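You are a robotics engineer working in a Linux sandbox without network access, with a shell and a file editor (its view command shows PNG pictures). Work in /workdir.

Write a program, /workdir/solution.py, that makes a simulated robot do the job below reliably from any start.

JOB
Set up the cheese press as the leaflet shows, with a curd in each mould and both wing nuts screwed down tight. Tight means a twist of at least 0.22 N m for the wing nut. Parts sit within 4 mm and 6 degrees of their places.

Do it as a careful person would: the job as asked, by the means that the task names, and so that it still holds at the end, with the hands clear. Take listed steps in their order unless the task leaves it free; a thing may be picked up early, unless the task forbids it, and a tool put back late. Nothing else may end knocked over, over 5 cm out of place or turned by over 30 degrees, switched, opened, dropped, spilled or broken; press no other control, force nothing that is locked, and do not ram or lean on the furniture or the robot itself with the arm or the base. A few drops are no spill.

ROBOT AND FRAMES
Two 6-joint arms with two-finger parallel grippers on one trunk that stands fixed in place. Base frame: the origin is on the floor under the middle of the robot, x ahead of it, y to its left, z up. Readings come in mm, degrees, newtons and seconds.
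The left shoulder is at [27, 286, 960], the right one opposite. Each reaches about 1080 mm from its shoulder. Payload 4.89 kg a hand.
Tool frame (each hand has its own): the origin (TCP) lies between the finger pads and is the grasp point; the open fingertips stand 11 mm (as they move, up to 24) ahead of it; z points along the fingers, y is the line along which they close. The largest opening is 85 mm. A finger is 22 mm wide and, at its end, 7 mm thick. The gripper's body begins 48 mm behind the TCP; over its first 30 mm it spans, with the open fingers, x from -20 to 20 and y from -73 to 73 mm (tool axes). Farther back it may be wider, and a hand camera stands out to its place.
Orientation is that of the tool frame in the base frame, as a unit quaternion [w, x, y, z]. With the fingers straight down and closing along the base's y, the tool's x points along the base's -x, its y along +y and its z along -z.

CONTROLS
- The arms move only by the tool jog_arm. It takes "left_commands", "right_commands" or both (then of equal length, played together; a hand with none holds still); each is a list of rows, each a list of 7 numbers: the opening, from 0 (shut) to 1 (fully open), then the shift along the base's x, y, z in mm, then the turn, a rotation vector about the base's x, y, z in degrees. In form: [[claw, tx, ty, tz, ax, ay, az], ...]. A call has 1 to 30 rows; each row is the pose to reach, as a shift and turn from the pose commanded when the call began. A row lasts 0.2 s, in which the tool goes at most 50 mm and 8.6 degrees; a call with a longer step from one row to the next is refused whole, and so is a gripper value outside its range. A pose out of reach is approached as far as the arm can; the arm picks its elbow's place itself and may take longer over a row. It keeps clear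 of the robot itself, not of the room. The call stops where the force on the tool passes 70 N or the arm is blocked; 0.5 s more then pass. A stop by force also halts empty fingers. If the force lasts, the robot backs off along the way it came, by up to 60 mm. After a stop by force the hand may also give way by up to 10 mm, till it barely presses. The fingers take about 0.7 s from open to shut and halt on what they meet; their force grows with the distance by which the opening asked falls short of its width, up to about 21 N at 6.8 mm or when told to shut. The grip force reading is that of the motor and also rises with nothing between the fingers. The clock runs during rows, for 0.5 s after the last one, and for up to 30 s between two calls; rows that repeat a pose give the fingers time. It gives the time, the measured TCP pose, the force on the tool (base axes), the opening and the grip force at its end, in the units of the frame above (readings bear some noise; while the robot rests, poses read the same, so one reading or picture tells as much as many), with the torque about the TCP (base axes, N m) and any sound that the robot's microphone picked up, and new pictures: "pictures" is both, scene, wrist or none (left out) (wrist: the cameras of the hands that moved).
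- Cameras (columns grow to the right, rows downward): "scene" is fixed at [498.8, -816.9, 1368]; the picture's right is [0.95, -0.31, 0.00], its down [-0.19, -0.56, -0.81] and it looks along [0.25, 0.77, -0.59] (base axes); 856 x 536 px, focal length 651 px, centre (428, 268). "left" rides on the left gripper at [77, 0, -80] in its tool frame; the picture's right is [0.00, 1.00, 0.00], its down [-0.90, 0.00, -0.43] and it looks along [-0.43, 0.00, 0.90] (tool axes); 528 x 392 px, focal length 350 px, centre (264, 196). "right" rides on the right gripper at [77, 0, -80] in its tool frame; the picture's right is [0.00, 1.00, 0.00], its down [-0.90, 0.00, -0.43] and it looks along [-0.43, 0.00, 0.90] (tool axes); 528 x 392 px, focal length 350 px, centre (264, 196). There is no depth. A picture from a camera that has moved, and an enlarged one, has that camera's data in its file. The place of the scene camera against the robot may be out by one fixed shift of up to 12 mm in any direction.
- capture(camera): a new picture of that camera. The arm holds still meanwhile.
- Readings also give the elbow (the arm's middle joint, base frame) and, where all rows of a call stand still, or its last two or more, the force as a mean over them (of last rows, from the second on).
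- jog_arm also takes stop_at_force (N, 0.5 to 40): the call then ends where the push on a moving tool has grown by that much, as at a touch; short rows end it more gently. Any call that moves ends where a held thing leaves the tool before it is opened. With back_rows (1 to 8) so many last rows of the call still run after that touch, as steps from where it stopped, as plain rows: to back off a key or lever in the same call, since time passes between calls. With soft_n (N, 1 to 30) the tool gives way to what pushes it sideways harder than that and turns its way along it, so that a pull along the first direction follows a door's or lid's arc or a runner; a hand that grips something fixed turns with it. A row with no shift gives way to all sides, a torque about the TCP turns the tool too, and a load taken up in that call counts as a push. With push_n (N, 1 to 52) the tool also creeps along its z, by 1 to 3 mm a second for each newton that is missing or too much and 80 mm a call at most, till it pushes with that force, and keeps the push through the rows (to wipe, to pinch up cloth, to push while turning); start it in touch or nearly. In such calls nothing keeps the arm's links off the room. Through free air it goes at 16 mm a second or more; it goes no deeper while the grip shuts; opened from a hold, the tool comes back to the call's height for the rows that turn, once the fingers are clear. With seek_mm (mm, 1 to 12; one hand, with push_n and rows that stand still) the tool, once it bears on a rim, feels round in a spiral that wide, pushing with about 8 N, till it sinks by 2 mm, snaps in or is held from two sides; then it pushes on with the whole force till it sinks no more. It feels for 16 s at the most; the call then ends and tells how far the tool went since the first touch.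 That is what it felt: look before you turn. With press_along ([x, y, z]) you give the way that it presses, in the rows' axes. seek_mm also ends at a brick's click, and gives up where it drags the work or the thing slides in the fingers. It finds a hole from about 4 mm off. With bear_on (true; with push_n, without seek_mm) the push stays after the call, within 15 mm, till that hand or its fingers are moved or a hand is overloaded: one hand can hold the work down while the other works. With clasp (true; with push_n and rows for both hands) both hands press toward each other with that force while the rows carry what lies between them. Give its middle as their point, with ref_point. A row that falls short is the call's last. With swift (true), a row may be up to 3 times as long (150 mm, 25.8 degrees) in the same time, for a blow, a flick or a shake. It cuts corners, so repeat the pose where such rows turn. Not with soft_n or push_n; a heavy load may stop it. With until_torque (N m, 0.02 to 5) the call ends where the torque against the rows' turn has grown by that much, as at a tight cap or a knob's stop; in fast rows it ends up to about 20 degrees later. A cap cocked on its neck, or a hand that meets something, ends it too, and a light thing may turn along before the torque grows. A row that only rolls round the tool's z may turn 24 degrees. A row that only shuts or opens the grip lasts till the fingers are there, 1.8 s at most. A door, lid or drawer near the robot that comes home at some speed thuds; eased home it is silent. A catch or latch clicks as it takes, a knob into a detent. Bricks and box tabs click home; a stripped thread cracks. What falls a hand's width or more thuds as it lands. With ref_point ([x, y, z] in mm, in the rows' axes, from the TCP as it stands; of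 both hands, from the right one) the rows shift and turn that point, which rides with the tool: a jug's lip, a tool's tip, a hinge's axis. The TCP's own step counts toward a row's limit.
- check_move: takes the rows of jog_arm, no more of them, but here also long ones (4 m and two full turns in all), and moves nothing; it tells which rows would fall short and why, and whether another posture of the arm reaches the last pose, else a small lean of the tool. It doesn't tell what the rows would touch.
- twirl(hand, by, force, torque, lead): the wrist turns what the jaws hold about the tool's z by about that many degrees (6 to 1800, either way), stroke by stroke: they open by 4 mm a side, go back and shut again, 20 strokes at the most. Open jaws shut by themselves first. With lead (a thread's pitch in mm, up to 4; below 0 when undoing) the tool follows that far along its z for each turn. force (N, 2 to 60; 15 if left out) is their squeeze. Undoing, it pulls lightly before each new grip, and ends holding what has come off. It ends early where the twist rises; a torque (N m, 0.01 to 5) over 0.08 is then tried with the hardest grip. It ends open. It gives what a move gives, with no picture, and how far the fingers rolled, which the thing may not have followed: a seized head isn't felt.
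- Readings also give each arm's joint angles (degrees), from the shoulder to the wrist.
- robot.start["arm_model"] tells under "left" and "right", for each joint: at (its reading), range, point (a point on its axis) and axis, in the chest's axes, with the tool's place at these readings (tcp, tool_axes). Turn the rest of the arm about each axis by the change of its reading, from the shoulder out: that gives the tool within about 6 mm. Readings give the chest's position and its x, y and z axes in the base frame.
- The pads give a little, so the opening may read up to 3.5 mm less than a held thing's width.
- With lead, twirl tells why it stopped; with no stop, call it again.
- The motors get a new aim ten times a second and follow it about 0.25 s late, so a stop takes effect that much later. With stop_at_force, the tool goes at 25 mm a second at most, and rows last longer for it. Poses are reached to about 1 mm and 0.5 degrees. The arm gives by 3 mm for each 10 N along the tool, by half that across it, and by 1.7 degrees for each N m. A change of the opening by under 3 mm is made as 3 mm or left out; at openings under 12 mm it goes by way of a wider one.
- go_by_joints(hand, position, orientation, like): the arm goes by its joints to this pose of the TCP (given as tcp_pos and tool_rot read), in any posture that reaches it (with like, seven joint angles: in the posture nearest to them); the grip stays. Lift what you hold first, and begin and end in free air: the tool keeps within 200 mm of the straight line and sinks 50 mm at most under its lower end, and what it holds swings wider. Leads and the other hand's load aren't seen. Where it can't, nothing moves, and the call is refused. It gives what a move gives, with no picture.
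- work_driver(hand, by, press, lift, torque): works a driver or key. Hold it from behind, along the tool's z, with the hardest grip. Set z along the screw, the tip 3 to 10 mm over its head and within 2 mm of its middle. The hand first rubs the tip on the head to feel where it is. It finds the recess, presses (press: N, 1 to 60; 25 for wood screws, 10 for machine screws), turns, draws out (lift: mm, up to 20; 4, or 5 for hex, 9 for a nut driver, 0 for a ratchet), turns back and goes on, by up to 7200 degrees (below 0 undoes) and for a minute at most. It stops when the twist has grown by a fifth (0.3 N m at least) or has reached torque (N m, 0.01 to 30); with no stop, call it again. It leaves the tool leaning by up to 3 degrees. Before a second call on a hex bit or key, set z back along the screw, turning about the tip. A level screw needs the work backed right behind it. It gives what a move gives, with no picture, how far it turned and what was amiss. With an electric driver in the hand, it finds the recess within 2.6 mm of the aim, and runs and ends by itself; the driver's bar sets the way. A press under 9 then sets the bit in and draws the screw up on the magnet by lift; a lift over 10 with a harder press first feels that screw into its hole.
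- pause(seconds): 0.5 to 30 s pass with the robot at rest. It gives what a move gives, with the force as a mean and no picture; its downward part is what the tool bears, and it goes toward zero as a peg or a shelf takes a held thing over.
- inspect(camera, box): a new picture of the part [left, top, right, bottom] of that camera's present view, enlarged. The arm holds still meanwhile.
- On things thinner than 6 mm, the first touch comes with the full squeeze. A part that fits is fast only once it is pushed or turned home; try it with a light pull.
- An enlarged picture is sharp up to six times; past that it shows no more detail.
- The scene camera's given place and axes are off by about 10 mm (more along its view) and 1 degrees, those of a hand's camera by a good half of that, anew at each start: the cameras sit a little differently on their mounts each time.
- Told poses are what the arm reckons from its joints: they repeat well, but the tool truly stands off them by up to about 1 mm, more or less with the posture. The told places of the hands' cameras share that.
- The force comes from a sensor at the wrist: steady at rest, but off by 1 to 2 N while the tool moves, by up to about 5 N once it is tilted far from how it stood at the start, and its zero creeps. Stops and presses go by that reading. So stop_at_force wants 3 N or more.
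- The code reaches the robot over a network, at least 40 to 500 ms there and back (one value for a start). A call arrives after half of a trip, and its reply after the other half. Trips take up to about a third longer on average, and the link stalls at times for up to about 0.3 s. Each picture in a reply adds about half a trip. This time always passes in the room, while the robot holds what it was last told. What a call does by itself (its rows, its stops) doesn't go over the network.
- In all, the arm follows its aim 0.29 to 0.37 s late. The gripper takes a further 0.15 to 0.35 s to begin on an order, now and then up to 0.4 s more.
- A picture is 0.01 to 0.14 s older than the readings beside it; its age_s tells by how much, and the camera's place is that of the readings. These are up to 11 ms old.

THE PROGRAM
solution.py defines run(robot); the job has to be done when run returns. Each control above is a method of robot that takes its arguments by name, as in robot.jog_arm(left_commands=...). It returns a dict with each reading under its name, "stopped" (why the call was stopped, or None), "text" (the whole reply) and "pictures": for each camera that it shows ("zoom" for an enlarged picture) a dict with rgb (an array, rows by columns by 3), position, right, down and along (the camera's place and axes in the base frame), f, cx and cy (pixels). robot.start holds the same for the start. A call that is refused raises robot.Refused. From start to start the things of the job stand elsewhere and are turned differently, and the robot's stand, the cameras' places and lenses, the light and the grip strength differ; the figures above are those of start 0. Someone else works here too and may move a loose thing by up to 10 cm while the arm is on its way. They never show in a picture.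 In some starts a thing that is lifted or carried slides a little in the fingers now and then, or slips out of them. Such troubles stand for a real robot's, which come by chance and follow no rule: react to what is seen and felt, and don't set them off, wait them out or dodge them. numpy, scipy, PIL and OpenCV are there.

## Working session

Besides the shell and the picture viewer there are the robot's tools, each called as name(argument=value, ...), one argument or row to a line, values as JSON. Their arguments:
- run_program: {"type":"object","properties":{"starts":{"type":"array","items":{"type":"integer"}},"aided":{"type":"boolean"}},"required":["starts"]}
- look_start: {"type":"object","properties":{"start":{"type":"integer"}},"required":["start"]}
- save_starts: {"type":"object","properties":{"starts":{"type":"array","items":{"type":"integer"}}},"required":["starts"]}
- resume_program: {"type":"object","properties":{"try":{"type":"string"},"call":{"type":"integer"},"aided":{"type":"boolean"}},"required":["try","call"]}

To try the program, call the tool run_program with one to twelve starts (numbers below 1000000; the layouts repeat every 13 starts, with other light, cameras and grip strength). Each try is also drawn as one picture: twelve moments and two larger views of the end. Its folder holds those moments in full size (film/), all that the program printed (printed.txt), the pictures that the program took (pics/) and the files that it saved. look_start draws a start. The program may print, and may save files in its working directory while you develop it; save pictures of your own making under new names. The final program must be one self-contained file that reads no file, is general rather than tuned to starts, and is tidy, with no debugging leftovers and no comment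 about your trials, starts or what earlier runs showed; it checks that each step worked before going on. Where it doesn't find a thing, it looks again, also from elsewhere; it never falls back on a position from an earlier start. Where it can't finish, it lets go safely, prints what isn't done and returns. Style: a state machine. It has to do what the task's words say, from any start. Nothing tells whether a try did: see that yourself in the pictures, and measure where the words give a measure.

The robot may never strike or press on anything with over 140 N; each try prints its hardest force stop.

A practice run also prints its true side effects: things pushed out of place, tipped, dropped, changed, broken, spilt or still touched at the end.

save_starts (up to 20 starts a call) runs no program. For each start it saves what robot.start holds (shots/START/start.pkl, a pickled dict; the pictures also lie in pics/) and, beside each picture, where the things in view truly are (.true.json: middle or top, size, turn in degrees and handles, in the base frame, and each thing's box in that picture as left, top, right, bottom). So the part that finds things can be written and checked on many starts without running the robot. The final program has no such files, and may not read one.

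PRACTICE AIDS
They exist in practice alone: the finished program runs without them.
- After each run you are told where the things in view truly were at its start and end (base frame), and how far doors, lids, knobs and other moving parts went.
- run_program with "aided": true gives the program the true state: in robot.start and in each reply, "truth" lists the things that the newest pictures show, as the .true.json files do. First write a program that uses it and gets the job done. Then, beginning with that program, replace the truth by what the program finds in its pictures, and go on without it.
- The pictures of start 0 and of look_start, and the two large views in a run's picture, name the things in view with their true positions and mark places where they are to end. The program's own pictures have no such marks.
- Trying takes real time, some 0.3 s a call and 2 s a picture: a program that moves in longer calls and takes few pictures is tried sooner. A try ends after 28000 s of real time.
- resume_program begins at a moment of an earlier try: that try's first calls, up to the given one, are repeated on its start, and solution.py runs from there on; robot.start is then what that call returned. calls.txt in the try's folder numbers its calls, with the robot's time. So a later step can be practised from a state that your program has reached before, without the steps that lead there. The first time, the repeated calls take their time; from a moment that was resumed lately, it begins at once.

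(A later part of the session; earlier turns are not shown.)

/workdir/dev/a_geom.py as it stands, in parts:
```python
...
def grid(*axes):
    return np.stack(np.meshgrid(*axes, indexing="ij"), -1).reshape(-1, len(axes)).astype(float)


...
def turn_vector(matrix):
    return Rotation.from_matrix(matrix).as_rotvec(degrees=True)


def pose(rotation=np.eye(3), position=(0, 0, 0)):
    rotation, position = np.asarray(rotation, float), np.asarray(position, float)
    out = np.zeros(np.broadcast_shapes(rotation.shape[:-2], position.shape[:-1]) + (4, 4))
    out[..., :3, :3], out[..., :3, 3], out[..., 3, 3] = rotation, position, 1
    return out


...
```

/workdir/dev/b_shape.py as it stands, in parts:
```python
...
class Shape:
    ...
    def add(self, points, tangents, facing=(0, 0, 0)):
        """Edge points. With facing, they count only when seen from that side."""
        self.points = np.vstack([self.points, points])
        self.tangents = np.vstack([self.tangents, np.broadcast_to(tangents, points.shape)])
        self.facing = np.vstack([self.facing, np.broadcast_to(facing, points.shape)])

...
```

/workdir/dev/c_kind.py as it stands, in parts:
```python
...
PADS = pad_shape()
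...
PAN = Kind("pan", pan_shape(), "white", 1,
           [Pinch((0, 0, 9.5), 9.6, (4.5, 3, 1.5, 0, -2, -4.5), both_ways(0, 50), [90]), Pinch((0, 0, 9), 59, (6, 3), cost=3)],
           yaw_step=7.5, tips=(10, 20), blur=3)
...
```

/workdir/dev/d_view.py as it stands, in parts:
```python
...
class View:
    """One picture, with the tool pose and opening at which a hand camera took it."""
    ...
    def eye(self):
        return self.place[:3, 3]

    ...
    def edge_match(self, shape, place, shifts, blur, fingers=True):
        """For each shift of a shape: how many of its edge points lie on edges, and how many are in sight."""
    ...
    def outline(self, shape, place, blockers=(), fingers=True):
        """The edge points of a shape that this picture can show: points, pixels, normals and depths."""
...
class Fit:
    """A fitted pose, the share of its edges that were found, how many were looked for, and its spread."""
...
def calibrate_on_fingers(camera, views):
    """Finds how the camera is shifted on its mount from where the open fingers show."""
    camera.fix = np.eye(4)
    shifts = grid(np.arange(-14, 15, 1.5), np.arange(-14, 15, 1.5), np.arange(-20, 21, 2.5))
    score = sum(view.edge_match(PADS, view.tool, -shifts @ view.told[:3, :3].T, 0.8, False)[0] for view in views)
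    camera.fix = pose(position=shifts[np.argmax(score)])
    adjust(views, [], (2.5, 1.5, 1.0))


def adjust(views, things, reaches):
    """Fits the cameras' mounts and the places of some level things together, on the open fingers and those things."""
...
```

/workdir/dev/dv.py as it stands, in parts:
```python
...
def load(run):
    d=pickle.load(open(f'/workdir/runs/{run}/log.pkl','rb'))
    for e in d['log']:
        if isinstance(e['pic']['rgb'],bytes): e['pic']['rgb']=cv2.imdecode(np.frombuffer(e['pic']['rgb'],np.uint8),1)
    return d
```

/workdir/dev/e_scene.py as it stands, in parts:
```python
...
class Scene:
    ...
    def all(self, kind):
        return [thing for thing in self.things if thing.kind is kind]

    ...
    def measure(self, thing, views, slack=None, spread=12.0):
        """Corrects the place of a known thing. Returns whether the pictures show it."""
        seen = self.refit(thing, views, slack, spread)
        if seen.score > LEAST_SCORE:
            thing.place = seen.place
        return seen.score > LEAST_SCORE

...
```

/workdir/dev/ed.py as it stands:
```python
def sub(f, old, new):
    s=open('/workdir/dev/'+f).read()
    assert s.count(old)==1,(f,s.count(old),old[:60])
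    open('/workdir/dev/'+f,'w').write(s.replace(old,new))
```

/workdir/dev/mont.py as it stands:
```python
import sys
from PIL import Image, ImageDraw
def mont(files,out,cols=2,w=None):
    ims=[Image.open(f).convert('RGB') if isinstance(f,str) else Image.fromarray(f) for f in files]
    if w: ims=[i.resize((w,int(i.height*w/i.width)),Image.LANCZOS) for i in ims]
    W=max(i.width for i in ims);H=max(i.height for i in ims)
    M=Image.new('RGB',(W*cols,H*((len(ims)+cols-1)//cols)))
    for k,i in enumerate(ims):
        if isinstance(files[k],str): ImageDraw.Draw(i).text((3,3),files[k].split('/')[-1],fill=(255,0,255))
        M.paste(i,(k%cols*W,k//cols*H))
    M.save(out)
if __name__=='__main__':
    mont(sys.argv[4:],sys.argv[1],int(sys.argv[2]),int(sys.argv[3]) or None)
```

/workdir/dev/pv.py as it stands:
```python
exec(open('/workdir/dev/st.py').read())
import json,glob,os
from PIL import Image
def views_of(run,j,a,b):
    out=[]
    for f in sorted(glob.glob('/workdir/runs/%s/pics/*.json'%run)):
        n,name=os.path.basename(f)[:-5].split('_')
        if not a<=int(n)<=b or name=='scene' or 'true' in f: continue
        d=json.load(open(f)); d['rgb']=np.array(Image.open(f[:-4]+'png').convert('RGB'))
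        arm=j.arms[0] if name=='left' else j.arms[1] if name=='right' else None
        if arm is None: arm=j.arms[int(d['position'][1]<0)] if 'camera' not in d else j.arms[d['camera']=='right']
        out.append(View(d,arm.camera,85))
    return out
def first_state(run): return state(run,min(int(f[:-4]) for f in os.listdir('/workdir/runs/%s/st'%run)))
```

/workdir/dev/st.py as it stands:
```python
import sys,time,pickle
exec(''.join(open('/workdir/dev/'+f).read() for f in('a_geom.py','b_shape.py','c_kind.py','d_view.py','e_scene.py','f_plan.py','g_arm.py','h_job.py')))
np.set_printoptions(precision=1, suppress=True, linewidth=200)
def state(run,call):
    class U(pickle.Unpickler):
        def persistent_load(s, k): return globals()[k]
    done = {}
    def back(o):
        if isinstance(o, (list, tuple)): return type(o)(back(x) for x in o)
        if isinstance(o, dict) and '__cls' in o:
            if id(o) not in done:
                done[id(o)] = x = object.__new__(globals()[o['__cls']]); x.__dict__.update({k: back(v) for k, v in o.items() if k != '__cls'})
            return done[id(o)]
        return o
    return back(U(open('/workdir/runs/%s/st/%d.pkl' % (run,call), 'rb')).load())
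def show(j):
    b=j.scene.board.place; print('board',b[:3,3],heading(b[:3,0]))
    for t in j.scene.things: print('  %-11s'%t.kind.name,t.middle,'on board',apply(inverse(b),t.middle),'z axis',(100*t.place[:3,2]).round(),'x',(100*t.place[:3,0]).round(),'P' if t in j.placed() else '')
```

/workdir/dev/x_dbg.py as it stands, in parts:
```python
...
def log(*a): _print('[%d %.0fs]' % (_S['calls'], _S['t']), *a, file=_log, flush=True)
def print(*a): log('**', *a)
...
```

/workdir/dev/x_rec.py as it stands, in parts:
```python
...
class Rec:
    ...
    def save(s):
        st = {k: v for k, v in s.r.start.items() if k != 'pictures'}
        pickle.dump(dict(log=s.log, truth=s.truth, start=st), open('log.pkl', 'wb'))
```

```bash
cd /workdir/runs/026_start34; cut -c1-190 log.txt | grep -v -E 'search' | sed -n 12,75p
```

```text
[47 119s]    fit#5 base 0.79/0.81 moved [ 5.  -2.7 -0.5] 3.0 tilt 0.4 z 19.3 ERR [0.4 0.2 0.8] tilt 0
[47 119s] CARRY base [747.4 -78.8 857.8]
[48 119s]    fit#6 base 0.79/0.80 moved [-0.  -0.1 -0.4] 0.0 tilt 0.5 z 19.3 ERR [0.3 0.3 0.7] tilt 0
[50 124s]    fit#7 base 0.78/0.80 moved [-0.1  0.2 -0.4] 0.2 tilt 0.3 z 19.6 ERR [-0.6  1.2  0.1] tilt 0
[51 126s]    feel left 11.6 [-0.3 -0.8 -5.5]
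[52 128s]    fingers 22 22.0 N 0.0 Tz 0.00 [0.  0.  0.7]
[53 130s] CHECK_SET_DOWN base [744.  -76.8 840.9]
[57 137s]    fit#8 base 0.78/0.80 moved [-0.1 -0.   2. ] 0.0 tilt 0.0 z -0.0 ERR [-0.2  0.7 -0.6] tilt 0
[57 137s] LOCATE pan [896.8 203.4 748.8]
[62 149s]    fit#9 pan 0.67/0.68 moved [ 0.7 -0.1 -0.3] 2.6 tilt 6.8 z -1.1 ERR [-2.5  1.3 -1.6] tilt 0
[62 149s] TAKE pan [897.5 203.3 748.4]
[62 149s]    grasp left lean 4 cost 1.2 [896.4 202.7 771.3] 9.6 23.6 0 release lean 10 [740.6 -75.5 800.1]
[64 153s]    fit#10 pan 0.65/0.67 moved [ 0.5 -0.5  0.1] 1.4 tilt 5.5 z -1.0 ERR [-2.   0.8 -1.4] tilt 0
[64 153s]    fit#11 pan 0.66/0.67 moved [-0.2 -0.2  0.5] 0.3 tilt 7.1 z -0.5 ERR [-2.7  1.2 -1. ] tilt 0
[65 157s]    feel left None [0.5 0.3 0. ]
[66 158s]    fingers 0 10.0 N 34.5 Tz 0.00 [ 0.7  0.4 -0.1]
[67 160s] CARRY pan [897.3 203.2 749. ]
[68 160s]    held#12 pan 0.62 [-0.   0.2 -0.2] [-0.   0.1 -0.7] | 0.71 [-10.4  -0.2  16.9] [  3.  -23.8  -0.2] ERR [-3.5  0.3 -0.9] tilt 0
[70 171s] FIT_IN pan [896.5 203.3 774.1]
[71 171s]    fit#13 base 0.79/0.82 moved [-0.1 -0.4  0. ] 0.1 tilt 0.0 z -0.0 ERR [-0.3  0.2 -0.6] tilt 0
[72 171s]    held#14 pan 0.62 [-0.   0.  -0.1] [ 0.1  0.1 -0.6] | 0.72 [-8.5 -0.2 14.5] [  2.8 -23.9  -0.2] ERR [-2.5  1.3 -1.2] tilt 7
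[74 174s]    feel left 5.6 [ 1.  -0.2  0.1]
[74 174s] ** The pan stuck 2.6 mm over its seat.
[77 176s]    fit#15 base 0.81/0.83 moved [-0.   0.1  0. ] 0.0 tilt 0.0 z -0.0 ERR [-0.3  0.3 -0.6] tilt 0
[78 176s]    held#16 pan 0.63 [-0.1  0.1 -0.3] [ 0.   0.  -0.2] | 0.72 [-8.5  0.1 13.8] [ -0.1 -24.7  -0.2] ERR [-2.2  1.1 -1.3] tilt 7
[80 180s]    feel left 5.6 [ 1.5 -0.6 -0.3]
[80 180s] ** The pan stuck 2.6 mm over its seat.
[83 182s]    fit#17 base 0.81/0.84 moved [-0.2 -0.2  0. ] 0.0 tilt 0.0 z -0.0 ERR [-0.5  0.2 -0.6] tilt 0
[84 182s]    held#18 pan 0.60 [-0.1  0.  -0.4] [ 0.  -0.1 -0.2] SLID 0.73 [-6.2  0.1 15.1] [ -0.2 -14.5  -0.3] ERR [  5.   -2.8 -15.3] tilt 6
[86 184s]    fit#19 base 0.74/0.76 moved [-0.2  0.2 -0. ] 0.0 tilt 0.0 z -0.0 ERR [-0.8  0.4 -0.6] tilt 0
[87 184s]    held#20 pan 0.61 [-0.   0.1  0.3] [-0.2  0.3 -0.1] | 0.67 [-2.7  1.1 -3.4] [ -3.  -17.1  -0.6] ERR [  1.7  -1.2 -16.6] tilt 8
[89 188s]    feel left None [ 0.1  0.7 -1.2]
[90 190s]    fingers 24 23.1 N 0.0 Tz 0.00 [0.1 0.5 0.3]
[91 191s] CHECK_FITTED pan [742.1 -77.  777.5]
[92 191s]    fit#21 pan 0.53/0.55 moved [ 0.   0.5 -0.1] 0.1 tilt 0.0 z 27.9 ERR [ 1.1  0.6 -3.5] tilt 5
[97 205s]    fit#22 pan 0.72/0.73 moved [-0.2  0.7 -0.3] 1.6 tilt 1.5 z 27.7 ERR [ 0.9  0.7 -3.7] tilt 5
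[97 205s] LOCATE mould [650.8  40.  771.3]
[101 217s]    fit#23 mould 0.81/0.82 moved [-0.6  0.2  0. ] 0.0 tilt 0.0 z 1.2 ERR [-0.8  0.2  0.4] tilt 0
[101 217s] TAKE mould [650.1  40.2 771.4]
[101 217s]    grasp left lean 0 cost 0.0 [650.1  40.2 799.6] 51.0 65.0 0 release lean 0 [ 726.4 -103.7  830.3]
[103 222s]    fit#24 mould 0.85/0.88 moved [ 0.3 -0.5 -0.2] 0.0 tilt 0.0 z 1.0 ERR [-0.5 -0.2  0.2] tilt 0
[103 222s]    fit#25 mould 0.80/0.82 moved [ 0.4 -0.3 -0.4] 0.0 tilt 0.0 z 0.8 ERR [-0.5 -0.1 -0.1] tilt 0
[104 226s]    feel left None [0.1 0.6 0.5]
[105 228s]    fingers 0 50.4 N 34.4 Tz -0.01 [0.1 0.4 0.7]
[106 229s] CARRY mould [650.5  39.9 770.9]
[107 229s]    held#26 mould 0.86 [-0.1  0.1 -0. ] [-0.4 -0.1 -0. ] | 0.90 [-0.6  0.   0.3] [-0.3 -0.5 -0. ] ERR [-1.2  0.1  0.1] tilt 0
[108 234s] FIT_IN mould [649.8  40.1 796.1]
[109 234s]    fit#27 base 0.72/0.79 moved [0.2 0.3 0. ] 0.1 tilt 0.0 z -0.0 ERR [-0.6  0.7 -0.6] tilt 0
[110 234s]    held#28 mould 0.82 [-0.1  0.   0. ] [-0.2 -0.  -0. ] | 0.60 [ 8.1 -0.  -6.4] [ 0.1  8.2 -0. ] ERR [-0.7  0.4  0.2] tilt 0
[110 234s]    fit#29 pan 0.63/0.90 moved [-0.8 -0.4 -0. ] 0.2 tilt 0.0 z 28.0 ERR [ 0.4  0.6 -3.5] tilt 5
[112 237s]    feel left 8.4 [0.2 1.4 0.7]
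[112 237s] ** The mould stuck 5.4 mm over its seat.
[115 240s]    fit#30 base 0.77/0.82 moved [-0.1 -0.2  0. ] 0.0 tilt 0.0 z -0.0 ERR [-0.7  0.4 -0.6] tilt 0
[116 240s]    held#31 mould 0.81 [-0.1  0.  -0. ] [-0.3  0.  -0. ] | 0.59 [ 7.7 -0.  -6.2] [ 0.1  7.9 -0. ] ERR [-1.1 -0.2  0.3] tilt 0
[116 240s]    fit#32 pan 0.62/0.88 moved [ 0.1 -0.1 -0. ] 0.1 tilt 0.0 z 28.0 ERR [ 0.4  0.3 -3.5] tilt 5
[118 243s]    feel left 8.3 [0.8 0.3 1.3]
[118 243s] ** The mould stuck 5.3 mm over its seat.
[121 246s]    fit#33 base 0.75/0.81 moved [-0.1  0.   0. ] 0.1 tilt 0.0 z -0.0 ERR [-0.8  0.5 -0.5] tilt 0
[122 246s]    held#34 mould 0.81 [-0.1  0.  -0. ] [-0.2  0.  -0. ] | 0.62 [ 8.   0.1 -7. ] [-0.1  7.3  0. ] ERR [-0.7 -0.  -0.1] tilt 0
[122 246s]    fit#35 pan 0.60/0.84 moved [0.7 0.7 0. ] 0.0 tilt 0.0 z 28.0 ERR [ 1.   0.  -3.4] tilt 5
[124 249s]    feel left 8.1 [0.2 0.2 1.6]
[124 249s] ** The mould stuck 5.1 mm over its seat.
[127 252s]    fit#36 base 0.75/0.82 moved [0.1 0.  0. ] 0.1 tilt 0.0 z -0.0 ERR [-0.7  0.5 -0.5] tilt 0
[128 252s]    held#37 mould 0.83 [-0.1  0.   0. ] [-0.3  0.1  0. ] | 0.59 [ 7.3 -0.1 -5.8] [ 0.1  7.5 -0. ] ERR [-0.7  0.2 -0.6] tilt 0
```

```bash
cd /workdir/runs; python3 ../dev/mont.py /tmp/m.png 3 560 026_start37/ov/001.jpg 026_start37/ov/002.jpg 026_start37/ov/004.jpg 026_start37/ov/005.jpg 026_start37/ov/011.jpg 026_start37/ov/014.jpg 026_start34/ov/010.jpg 026_start34/ov/012.jpg 026_start34/ov/022.jpg
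```

```text
(no output)
```

View /tmp/m.png

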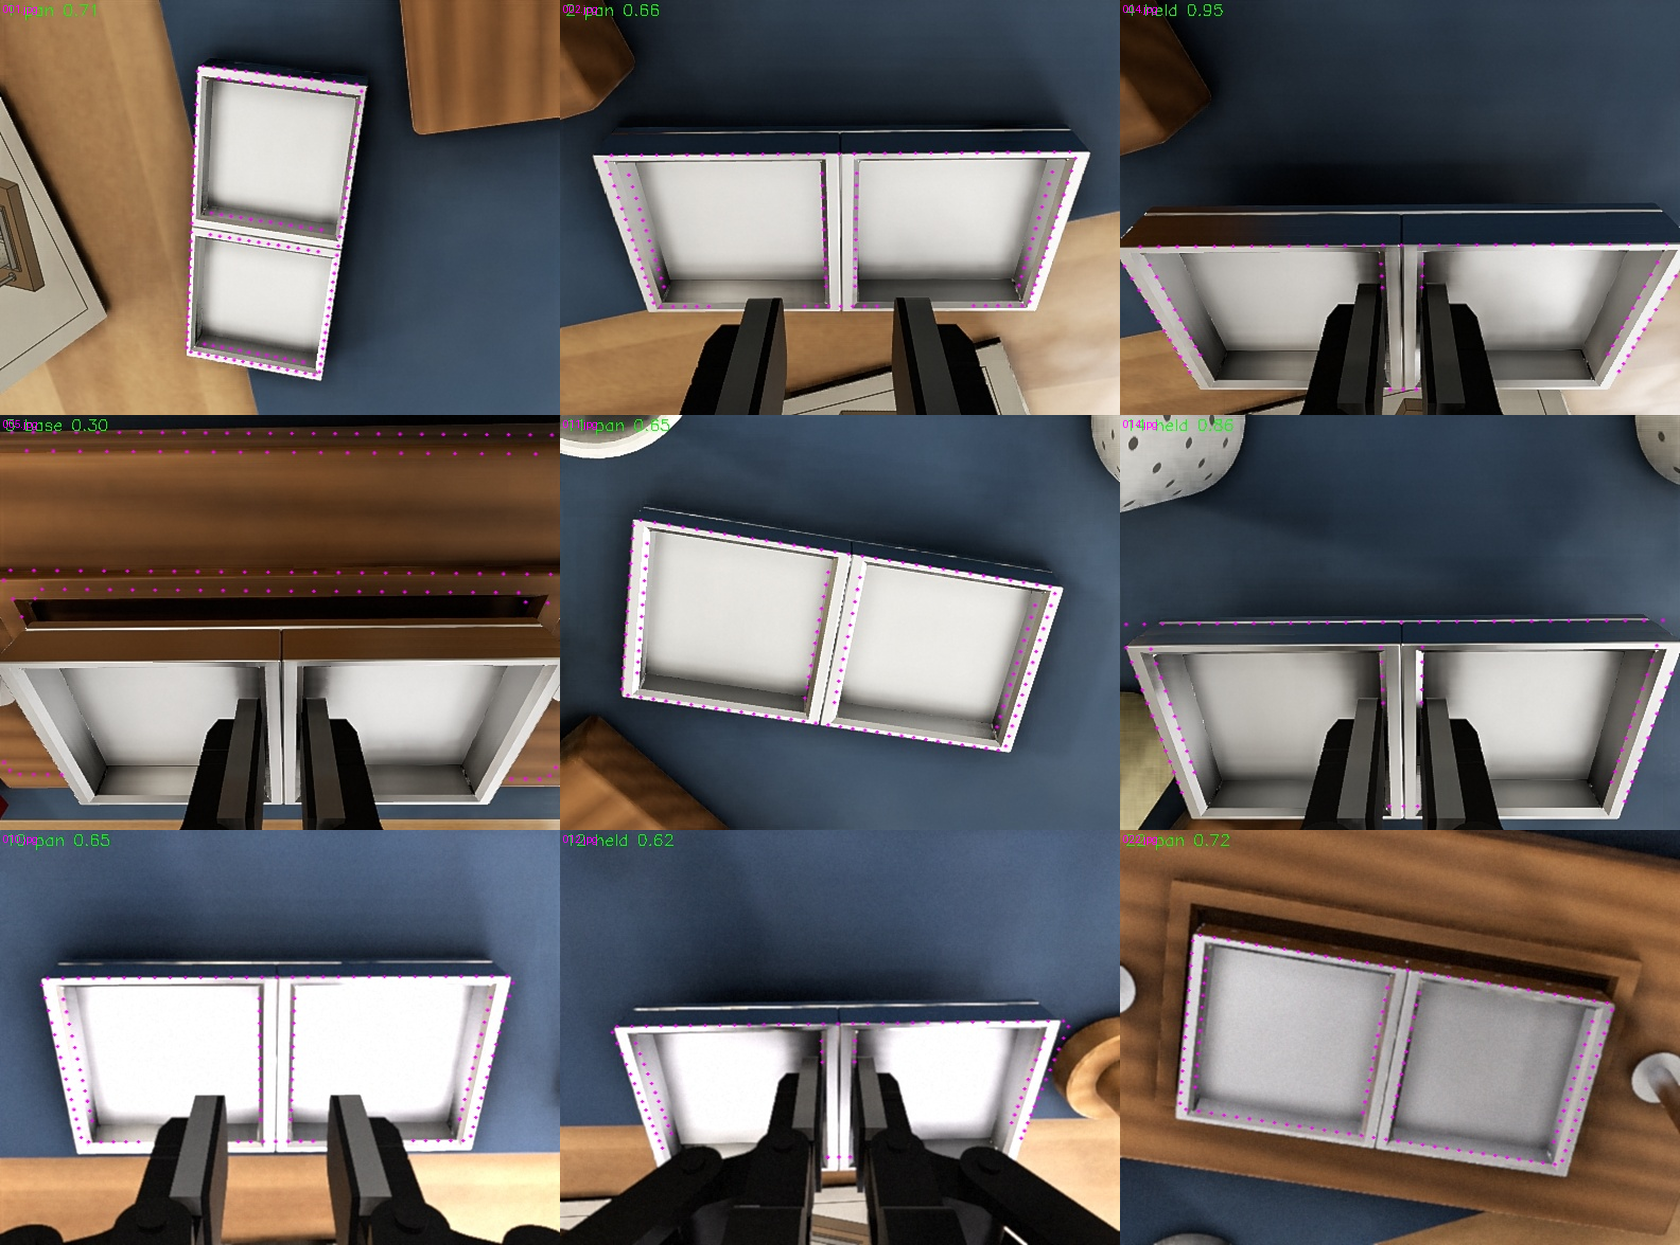

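```bash
cd /workdir; ls shots shots/0 shots/0/pics; python3 - <<'E'
import json,glob,collections
D=collections.defaultdict(lambda: collections.defaultdict(set))
for f in glob.glob('/workdir/shots/*/pics/*.true.json'):
    s=int(f.split('/')[3]); d=json.load(open(f))
    for t in (d if isinstance(d,list) else d['things']): D[t['name']][tuple(t.get('size',()))].add(s)
for k,v in D.items(): print(k,{a:sorted(b) if len(b)<8 else len(b) for a,b in v.items()})
E
```

```text
shots:
0
1
10
11
12
13
14
15
16
17
18
19
2
3
4
5
6
7
8
9

shots/0:
pics
start.pkl

shots/0/pics:
000_left.json
000_left.png
000_left.true.json
000_right.json
000_right.png
000_right.true.json
000_scene.json
000_scene.png
000_scene.true.json
cheese press base {(230.0, 130.0, 194.0): 20}
whey pan {(126.0, 59.0, 16.0): 20}
cheese mould {(51.0, 51.0, 58.0): 20}
fresh curd {(42.0, 42.0, 48.0): 20}
press follower {(43.0, 43.0, 38.0): 20}
press spring {(20.0, 19.0, 30.0): 20}
wooden press bar {(216.0, 36.0, 14.0): 20}
red top bar {(216.0, 26.0, 12.0): 20}
wing nut {(42.0, 19.0, 24.0): 20}
blue work board {(740.0, 300.0, 21.0): 10}
```

```bash
cd /workdir/runs; for r in 024_start* 026_start*; do echo $r $(grep -E 'fit#[0-9]+ pan' $r/log.txt | head -3 | awk '{print $5}') '|' $(grep -E 'held#[0-9]+ pan' $r/log.txt | head -1 | awk '{print $5}') '|' $(grep -E 'fit#[0-9]+ (mould|curd|follower)' $r/log.txt | head -12 | awk '{print $5}' | cut -d/ -f2); done; ls 026_start37 026_start37/pics | head -20
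```

```text
024_start14 0.84/0.87 0.84/0.87 0.85/0.86 | 0.90 | 0.80 0.83 0.79 0.85 0.88 0.94 0.91 0.93 0.91 0.94 0.92 0.96
024_start15 0.65/0.69 0.85/0.88 0.89/0.90 | 0.50 | 0.87 0.91 0.81 0.85 0.90 0.92 0.87 0.87 0.71 0.74 0.73 0.85
024_start16 0.92/0.95 0.12/0.23 0.93/0.96 | 0.91 | 0.93 0.95 0.93 0.90 0.87 0.90 0.86 0.95 0.95 0.92 0.93 0.91
024_start17 0.88/0.89 0.68/0.70 0.78/0.79 | 0.87 | 0.88 0.88 0.87 0.83 0.90 0.92 0.87 0.91 0.79 0.75 0.71 0.79
024_start18 0.93/0.96 0.87/0.89 0.88/0.90 | 0.91 | 0.96 0.93 0.94 0.93 0.76 0.89 0.79 0.95 0.95 0.93 0.91 0.91
024_start19 0.74/0.76 0.66/0.87 0.71/0.78 | 0.79 | 0.94 0.92 0.92 0.89 0.73 0.85 0.74 0.94 0.94 0.90 0.83 0.88
024_start20 0.88/0.90 0.78/0.81 0.83/0.84 | 0.90 | 0.95 0.94 0.92 0.94 0.96 0.96 0.95 0.94 0.83 0.84 0.80 0.82
024_start21 0.80/0.82 0.05/0.15 0.94/0.97 | 0.84 | 0.95 0.94 0.92 0.86 0.93 0.94 0.94 0.95 0.75 0.75 0.75 0.77
024_start22 0.84/0.86 0.85/0.87 0.85/0.86 | 0.93 | 0.92 0.87 0.84 0.90 0.87 0.85 0.84 0.86 0.81 0.83 0.81 0.84
024_start23 0.90/0.91 0.23/0.33 0.94/0.96 | 0.91 | 0.95 0.94 0.94 0.91 0.89 0.94 0.87 0.90 0.77 0.79 0.76 0.82
024_start24 0.90/0.93 0.87/0.89 0.88/0.89 | 0.92 | 0.95 0.93 0.94 0.95 0.96 0.93 0.92 0.89 0.83 0.81 0.81 0.87
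024_start25 0.91/0.93 0.84/0.87 0.83/0.84 | 0.90 | 0.96 0.86 0.91 0.82 0.82 0.89 0.79 0.95 0.95 0.88 0.92 0.85
026_start26 0.87/0.89 0.82/0.84 0.80/0.81 | 0.82 | 0.95 0.92 0.88 0.86 0.91 0.93 0.90 0.91 0.74 0.72 0.72 0.77
026_start27 0.85/0.88 0.84/0.87 0.81/0.82 | 0.89 | 0.78 0.78 0.81 0.82 0.94 0.91 0.80 0.90 0.90 0.94 0.89 0.91
026_start28 0.68/0.72 0.83/0.86 0.92/0.93 | 0.54 | 0.92 0.93 0.92 0.91 0.94 0.93 0.93 0.92 0.79 0.74 0.72 0.83
026_start29 0.89/0.91 0.75/0.77 0.72/0.73 | 0.79 | 0.84 0.89 0.64 0.89 0.67 0.85 0.64 0.92 0.92 0.90 0.68 0.85
026_start30 0.92/0.93 0.81/0.83 0.87/0.87 | 0.87 | 0.92 0.89 0.90 0.92 0.93 0.89 0.91 0.89 0.77 0.71 0.67 0.73
026_start31 0.95/0.97 0.85/0.88 0.91/0.92 | 0.94 | 0.95 0.96 0.93 0.93 0.76 0.92 0.82 0.97 0.96 0.92 0.87 0.92
026_start32 0.85/0.93 0.77/0.89 0.80/0.88 | 0.89 | 0.95 0.92 0.92 0.91 0.73 0.87 0.78 0.93 0.94 0.90 0.91 0.90
026_start33 0.76/0.78 0.82/0.84 0.79/0.81 | 0.90 | 0.95 0.93 0.92 0.92 0.96 0.96 0.94 0.90 0.82 0.88 0.84 0.84
026_start34 0.67/0.68 0.65/0.67 0.66/0.67 | 0.62 | 0.82 0.88 0.82 0.84 0.88 0.92 0.87 0.86 0.90 0.88 0.86 0.91
026_start35 | |
026_start36 0.91/0.92 0.84/0.87 0.90/0.90 | 0.93 | 0.95 0.94 0.93 0.90 0.92 0.92 0.90 0.88 0.75 0.76 0.76 0.76
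026_start37 0.71/0.73 0.66/0.68 0.63/0.64 | 0.37 |
026_start37:
calls.txt
film
film.png
log.txt
ov
pics
printed.txt
solution.py
st

026_start37/pics:
000_left.json
000_left.png
000_right.json
000_right.png
000_scene.json
000_scene.png
002_left.json
002_left.png
```

save_starts(
  starts=[26,27,28,29,30,31,32,33,34,36,37],
)

```text
shots/26: start.pkl, pics/000_scene.true.json, pics/000_right.true.json, pics/000_left.true.json
shots/27: start.pkl, pics/000_scene.true.json, pics/000_right.true.json, pics/000_left.true.json
shots/28: start.pkl, pics/000_scene.true.json, pics/000_right.true.json, pics/000_left.true.json
shots/29: start.pkl, pics/000_scene.true.json, pics/000_right.true.json, pics/000_left.true.json
shots/30: start.pkl, pics/000_scene.true.json, pics/000_right.true.json, pics/000_left.true.json
shots/31: start.pkl, pics/000_scene.true.json, pics/000_right.true.json, pics/000_left.true.json
shots/32: start.pkl, pics/000_scene.true.json, pics/000_right.true.json, pics/000_left.true.json
shots/33: start.pkl, pics/000_scene.true.json, pics/000_right.true.json, pics/000_left.true.json
shots/34: start.pkl, pics/000_scene.true.json, pics/000_right.true.json, pics/000_left.true.json
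shots/36: start.pkl, pics/000_scene.true.json, pics/000_right.true.json, pics/000_left.true.json
shots/37: start.pkl, pics/000_scene.true.json, pics/000_right.true.json, pics/000_left.true.json
```

```bash
cd /workdir; python3 - <<'E'
import json,glob,collections
D=collections.defaultdict(lambda: collections.defaultdict(set))
for f in glob.glob('/workdir/shots/*/pics/*.true.json'):
    s=int(f.split('/')[3]); d=json.load(open(f))
    for t in (d if isinstance(d,list) else d['things']): D[t['name']][tuple(t.get('size',()))].add(s)
for k,v in D.items(): print(k,{a:sorted(b) if len(b)<8 else len(b) for a,b in v.items()})
for s in (24,34,37,36,21):
    r=glob.glob('/workdir/runs/02[46]_start%d'%s)[0]
    print(s,[ (json.load(open(r+'/pics/000_%s.json'%c))['f']) for c in ('left','right','scene')])
E
cd runs/026_start37; grep -E 'search' log.txt | head -12 | cut -c1-150; for f in $(ls pics/*zoom.json | head -4); do echo $f; cat $f; echo; done
```

```text
cheese press base {(230.0, 130.0, 194.0): 31}
whey pan {(126.0, 59.0, 16.0): 31}
cheese mould {(51.0, 51.0, 58.0): 31}
fresh curd {(42.0, 42.0, 48.0): 31}
press follower {(43.0, 43.0, 38.0): 31}
press spring {(20.0, 19.0, 30.0): 31}
wooden press bar {(216.0, 36.0, 14.0): 31}
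red top bar {(216.0, 26.0, 12.0): 31}
wing nut {(42.0, 19.0, 24.0): 31}
blue work board {(740.0, 300.0, 21.0): 14}
24 [350.5, 350.5, 513.1]
34 [350.5, 350.5, 629.2]
37 [350.5, 350.5, 560.0]
36 [350.5, 350.5, 713.1]
21 [350.5, 350.5, 736.3]
[34 56s]    search base 1  5s [('0.67', [792.0, -68.0, 839.0], 0)]
[34 56s]    search red bar 1  1s [('0.87', [893.0, -322.0, 758.0], 0)]
[34 56s]    search wooden bar 1  2s [('0.88', [813.0, -323.0, 759.0], 0)]
[34 56s]    search pan 1  5s [('0.63', [914.0, 80.0, 751.0], 0)]
[34 56s]    search mould 2  3s [('0.73', [765.0, 247.0, 775.0], 0), ('0.66', [647.0, 148.0, 775.0], 0)]
[34 56s]    search curd 2  5s [('0.51', [691.0, 36.0, 772.0], 0), ('0.48', [678.0, -37.0, 766.0], 0)]
[34 56s]    search wing nut 2  3s [('0.72', [712.0, -347.0, 752.0], 91), ('0.60', [958.0, -294.0, 740.0], 89)]
[34 56s]    search spring 2  52s [('0.77', [715.0, -399.0, 757.0], 0), ('0.72', [769.0, -259.0, 757.0], 0)]
[34 56s]    search follower 2  2s [('0.74', [686.0, 262.0, 764.0], 0), ('0.68', [858.0, 344.0, 750.0], 0)]
[80 174s]    search base 1  7s [('0.67', [792.0, -68.0, 839.0], 0)]
[80 174s]    search red bar 1  1s [('0.80', [893.0, -322.0, 758.0], 0)]
[80 174s]    search wooden bar 1  2s [('0.87', [813.0, -323.0, 758.0], 0)]
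pics/046_zoom.json
{"position": [853.5, -18.4, 995.0], "right": [-0.9693, 0.1719, -0.1756], "down": [0.0903, 0.9138, 0.396], "along": [0.2285, 0.368, -0.9013], "f": 589.7, "cx": 244.7, "cy": 208.6, "age_s": 0.043}
pics/048_zoom.json
{"position": [817.4, 109.4, 883.8], "right": [0.2654, 0.9641, -0.001], "down": [0.7859, -0.2158, 0.5794], "along": [0.5584, -0.1546, -0.8151], "f": 451.4, "cx": 260.1, "cy": 188.3, "age_s": 0.025}
pics/053_zoom.json
{"position": [825.0, 107.2, 864.4], "right": [0.2652, 0.9642, -0.0009], "down": [0.7861, -0.2157, 0.5792], "along": [0.5583, -0.1543, -0.8152], "f": 350.5, "cx": 264.0, "cy": 196.0, "age_s": 0.053}
pics/058_zoom.json
{"position": [699.2, -68.0, 873.9], "right": [-0.0019, 1.0, -0.0008], "down": [0.809, 0.002, 0.5878], "along": [0.5878, 0.0005, -0.809], "f": 350.5, "cx": 264.0, "cy": 196.0, "age_s": 0.044}
```

```bash
cd /workdir; cat >> dev/pv.py <<'E'
def survey_views(run,j):
    out=[]
    for f in sorted(glob.glob('/workdir/runs/%s/pics/*.json'%run)):
        n,name=os.path.basename(f)[:-5].split('_')
        if int(n)==0 or name=='scene': continue
        if name=='zoom' or len(out)==16: break
        d=json.load(open(f)); d['rgb']=np.array(Image.open(f[:-4]+'png').convert('RGB'))
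        out.append(View(d,j.arms[name=='right'].camera,85.3))
    return out
E
cat > /tmp/a.py <<'E'
exec(open('/workdir/dev/pv.py').read())
np.set_printoptions(precision=1)
for run in sorted(os.path.basename(r) for r in glob.glob('/workdir/runs/02[46]_start*')):
    try: j=first_state(run)
    except Exception: continue
    V=survey_views(run,j); out=[]
    for a in j.arms:
        own=[v for v in V if v.camera is a.camera]
        m=[v.measure(PADS,v.tool,0.5,fingers=False) for v in own]
        sup=np.mean([np.mean(x[3]*np.exp(-(x[2]/0.25)**2)) for x in m])
        out.append('%s %s %.2f'%(a.camera.fix[:3,3],turn_vector(a.camera.fix[:3,:3]),sup))
    print(run[9:],' | '.join(out),'table %.1f'%j.scene.table,getattr(j.scene,'front',0))
E
OMP_NUM_THREADS=1 python3 /tmp/a.py
```

```text
14 [ 7.5 -0.4 -9. ] [ 0.4 -0.3 -0.3] 0.93 | [ 5.2 -5.8  0.2] [-0.4  0.9  0.2] 0.94 table 729.5 0
15 [-5.2 -2.2 16.5] [ 0.9  0.1 -0.4] 0.93 | [2.  0.4 0.9] [-0.2  0.5  0.2] 0.93 table 729.4 0
16 [ 0.2 -5.7  5.9] [-0.3  0.4  0. ] 0.94 | [ 0.9 -1.1 -7.2] [ 0.2  0.3 -0.3] 0.91 table 730.0 0
17 [ -2.2   1.4 -11.4] [ 0.2 -0.1  0.5] 0.81 | [3.6 6.4 4.6] [-0.1  0.3  0.1] 0.80 table 729.7 0
18 [-3.5 -3.3  3. ] [-0.6  0.5  0.4] 0.93 | [-3.8  4.  -2.6] [ 0.4 -0.   0.6] 0.93 table 727.9 0
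19 [1.2 2.6 1.8] [0.1 0.3 0.1] 0.91 | [-2.1  1.3 -7.1] [-0.1  0.1 -0.4] 0.92 table 729.2 0
20 [3.3 3.3 8.2] [-0.2  1.1 -0. ] 0.93 | [ 4.6 -3.7  2.2] [ 0.3 -0.1 -0.1] 0.93 table 729.7 0
21 [-4.1 -4.4 -2.9] [0.5 0.4 0.1] 0.92 | [-1.8 -1.8 -7.2] [-0.1  0.4 -0.2] 0.78 table 729.2 0
22 [ 5.7 -0.2  5.4] [ 0.4 -0.4 -0.3] 0.89 | [ 5.7 -3.8  0.9] [-0.3 -0.3  0.5] 0.87 table 729.5 0
23 [-0.4  4.8  0. ] [-0.   0.8 -0.4] 0.93 | [  2.1   2.2 -11.6] [-0.   0.1  0. ] 0.88 table 729.8 0
24 [-3.7  2.7  2.4] [-0.3  0.2 -0. ] 0.94 | [-5.7 -2.4  2.2] [-0.3 -0.4 -0.1] 0.93 table 729.6 0
25 [-4.7 -2.8  3.9] [0.5 0.  0.2] 0.92 | [-2.8  4.4  2.9] [-0.5  0.1  0.2] 0.85 table 730.4 0
26 [-1.7  3.2  3.3] [-0.1  0.5  0.3] 0.91 | [-0.1  0.  -2.6] [-0.2  0.4 -0. ] 0.89 table 729.7 -230.0
27 [ 0.2 -2.4 -4.4] [ 0.3 -0.1  0.6] 0.93 | [-3.9 -0.1 -7.6] [ 0.2 -0.1  0.3] 0.81 table 730.5 -225.0
28 [-2.7 -2.6  0.6] [0.1 0.1 0.1] 0.88 | [ 2.2 -1.9 -5.7] [ 0.1 -0.4  0.5] 0.89 table 730.2 -225.0
29 [ -3.2   3.  -13.7] [-0.1 -0.5 -0.1] 0.90 | [3.9 1.3 5.1] [0.6 0.  0.5] 0.92 table 727.6 -225.0
30 [-4.7 -3.1 -4. ] [-0.   0.1  0.3] 0.90 | [ 1.  -4.  -0.3] [-0.3 -0.1 -0.2] 0.87 table 729.9 -225.0
31 [1.7 1.3 3.7] [-0.5  0.4 -0.5] 0.93 | [-1.8  1.3  4.5] [-0.2 -0.7 -0.3] 0.93 table 730.1 -225.0
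32 [-3.2 -4.3 -8.5] [ 0.1 -0.3 -0.4] 0.93 | [0.9 3.6 6.3] [-0.   0.1 -0.1] 0.93 table 729.6 -225.0
33 [ 3.8 -0.3 -3.1] [0.1 0.1 0.1] 0.93 | [ 0.5 -3.1 -7.5] [-0.2 -0.4  0.6] 0.90 table 729.1 -230.0
34 [-1.7  6.5 -3.5] [-0.4 -0.6  0.1] 0.86 | [-2.2  3.3 -1.5] [-0.5 -0.1 -0.1] 0.84 table 729.5 -225.0
36 [ 1.   1.3 12.7] [ 0.  -0.3 -0. ] 0.93 | [ 0.3 -4.6  6. ] [ 0.1  0.6 -0.6] 0.93 table 729.8 -225.0
37 [ 0.7 -0.8 17.2] [ 0.  -0.7  0.3] 0.65 | [-0.4 -1.6  1.2] [0.3 0.  0.4] 0.93 table 730.3 -225.0
```

```bash
cd /workdir; cat >> dev/pv.py <<'E'
def pic(run,j,call,opening=85):
    calls=[int(l.split()[0]) for l in open('/workdir/runs/%s/calls.txt'%run) if l.split()[-1] in('capture','inspect')]
    files=[f for f in sorted(glob.glob('/workdir/runs/%s/pics/*.json'%run),key=lambda f:int(os.path.basename(f).split('_')[0])) if not os.path.basename(f).startswith('000') and 'true' not in f]
    f=files[calls.index(call)]; d=json.load(open(f)); d['rgb']=np.array(Image.open(f[:-4]+'png').convert('RGB'))
    return lambda arm: View(d,arm.camera,opening)
def draw(view,shape,place):
    im=view.rgb.copy()
    for u in view.outline(shape,place)[1]: cv2.circle(im,tuple(np.round(u*16).astype(int)),12,(255,0,255),-1,cv2.LINE_AA,4)
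    return im
E
cat > /tmp/a.py <<'E'
exec(open('/workdir/dev/pv.py').read())
np.set_printoptions(precision=1)
run='026_start37'; j=first_state(run); V=survey_views(run,j); a=j.arms[0]; own=[v for v in V if v.camera is a.camera]
def sup(): return np.mean([np.mean(x[3]*np.exp(-(x[2]/0.25)**2)) for x in (v.measure(PADS,v.tool,0.5,fingers=False) for v in own)])
ims=[draw(own[0],PADS,own[0].tool)]
a.camera.fix=np.eye(4)
shifts = grid(np.arange(-21, 22, 1.5), np.arange(-21, 22, 1.5), np.arange(-35, 36, 2.5))
t0=time.time()
score = sum(view.edge_match(PADS, view.tool, -shifts @ view.told[:3, :3].T, 0.8, False)[0] for view in own); print(time.time()-t0)
for k in np.argsort(-score)[:8]:
    a.camera.fix=pose(position=shifts[k]); adjust(own,[],(2.5,1.5,1.0)); print(shifts[k],'%.2f'%score[k],a.camera.fix[:3,3],turn_vector(a.camera.fix[:3,:3]),'%.2f'%sup())
    if len(ims)<2: ims.append(draw(own[0],PADS,own[0].tool))
Image.fromarray(np.hstack(ims)).resize((1584,588)).save('/tmp/m.png')
E
OMP_NUM_THREADS=1 python3 /tmp/a.py
```

```text
0.39780211448669434
[-1.5 -4.5 22.5] 2.94 [ 0.8 -4.  23.5] [-0.2 -0.7  0.4] 0.95
[ 0.  -4.5 22.5] 2.91 [ 0.7 -4.  23.5] [-0.2 -0.7  0.4] 0.95
[-1.5 -3.  22.5] 2.74 [ 0.7 -4.  23.5] [-0.2 -0.7  0.4] 0.95
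[-3.  -4.5 17.5] 2.62 [-2.3 -5.2 18.4] [-0.  -0.4  0.3] 0.56
[ 0.  -1.5 17.5] 2.62 [ 0.8 -1.  17.4] [-0.1 -0.7  0.4] 0.66
[ 1.5 -1.5 10. ] 2.60 [ 2.  -1.1 10. ] [ 0.  -0.2 -0.1] 0.43
[-1.5  0.  15. ] 2.59 [ 0.5  0.2 14.8] [-0.1 -0.7  0.1] 0.60
[-1.5 -1.5 17.5] 2.58 [ 0.5 -1.2 17.8] [-0.1 -0.7  0.1] 0.68
```

View /tmp/m.png

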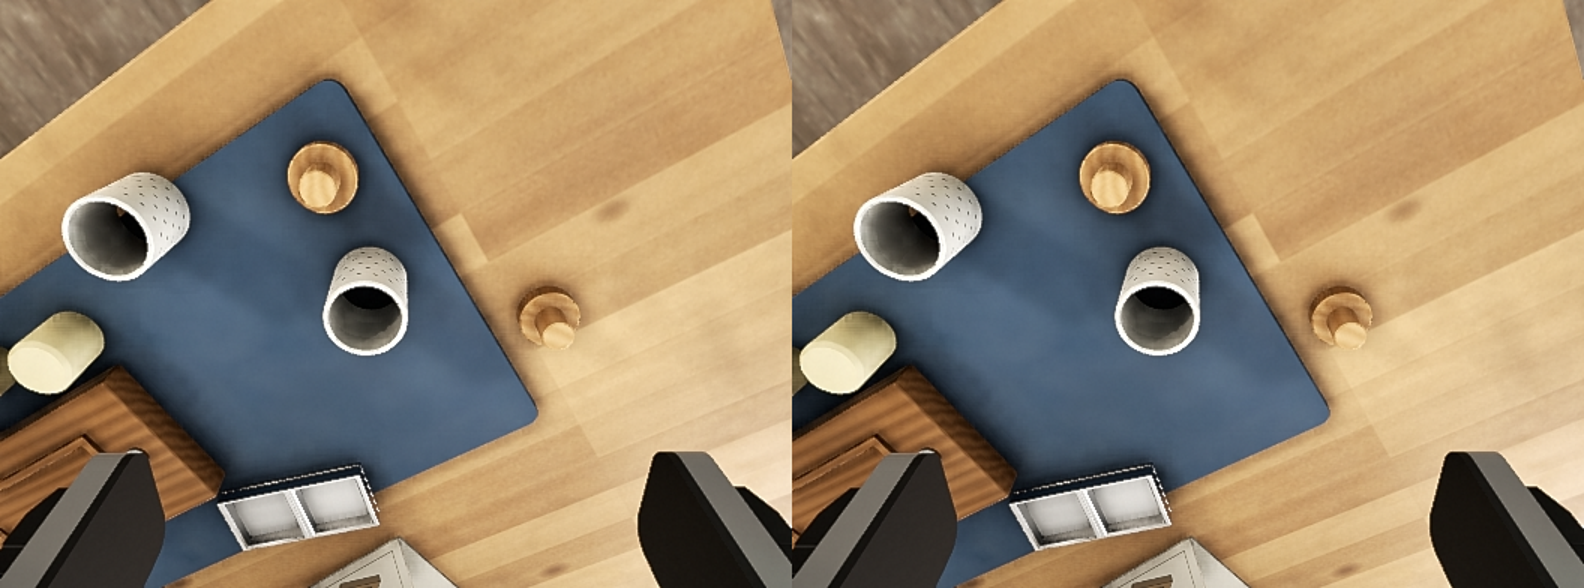

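```bash
cd /workdir/dev; python3 - <<'E'
from ed import sub
sub('d_view.py','''    shifts = grid(np.arange(-14, 15, 1.5), np.arange(-14, 15, 1.5), np.arange(-20, 21, 2.5))
    score = sum(view.edge_match(PADS, view.tool, -shifts @ view.told[:3, :3].T, 0.8, False)[0] for view in views)
    camera.fix = pose(position=shifts[np.argmax(score)])
    adjust(views, [], (2.5, 1.5, 1.0))
''','''    shifts = grid(np.arange(-21, 22, 1.5), np.arange(-21, 22, 1.5), np.arange(-35, 36, 2.5))
    scores = sum(view.edge_match(PADS, view.tool, -shifts @ view.told[:3, :3].T, 0.8, False)[0] for view in views)
    fits = []
    for _ in range(8):
        shift = shifts[np.argmax(scores)]
        scores[np.linalg.norm(shifts - shift, axis=1) < 4] = 0
        camera.fix = pose(position=shift)
        adjust(views, [], (2.5, 1.5, 1.0))
        found = [view.measure(PADS, view.tool, 0.5, fingers=False) for view in views]
        fits.append(Fit(camera.fix, sum(np.sum(m[3] * np.exp(-(4 * m[2]) ** 2)) for m in found if m)))
    camera.fix = max(fits, key=lambda result: result.support).place
''')
E
cat > /tmp/a.py <<'E'
exec(open('/workdir/dev/pv.py').read())
import re
np.set_printoptions(precision=1)
S=[]
for run in sorted(os.path.basename(r) for r in glob.glob('/workdir/runs/02[46]_start*')):
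    try: j=first_state(run)
    except Exception: continue
    V=survey_views(run,j); old=[a.camera.fix for a in j.arms]
    for a in j.arms: calibrate_on_fingers(a.camera,[v for v in V if v.camera is a.camera])
    d=[(a.camera.fix-o)[:3,3] for a,o in zip(j.arms,old)]
    if np.abs(d).max()>1.5: print(run,d)
    if run=='026_start37': continue
    for a,o in zip(j.arms,old): a.camera.fix=o
    L=open('/workdir/runs/%s/log.txt'%run).read().split('\n')
    i=[k for k,l in enumerate(L) if 'LOCATE pan' in l][0]; c0=int(L[i][1:].split()[0]); j=state(run,c0)
    i1=[k for k,l in enumerate(L) if 'CARRY pan' in l][0]; c1=int(L[i1][1:].split()[0])
    if any('not where' in l for l in L[i:i1]): continue
    calls=[int(l.split()[0]) for l in open('/workdir/runs/%s/calls.txt'%run) if l.split()[-1]=='inspect' and c0<int(l.split()[0])<=c1]
    mk=[pic(run,j,c) for c in calls]
    vs=[]
    for c,m in zip(calls,mk):
        v=m(j.arms[0]); 
        if c==calls[-1]: v=pic(run,j,c,23.6)(j.arms[0])
        vs.append(v)
    S.append((run,j,vs,[l for l in L[i:i1] if 'ERR' in l][-1][-40:]))
for run,j,vs,l in S:
    for v in vs: v.cache={}
pickle.dump([(run,j.scene.all(PAN)[0].place,[(v.rgb,v.f,v.centre,v.told,v.camera.fix,v.camera.gain) for v in vs],l) for run,j,vs,l in S],open('/tmp/pan.pkl','wb')); print(len(S))
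E
OMP_NUM_THREADS=1 python3 /tmp/a.py
```

```text
026_start37 [array([ 0. , -3.3,  6.3]), array([ 0.5, -0.2,  0. ])]
18
```

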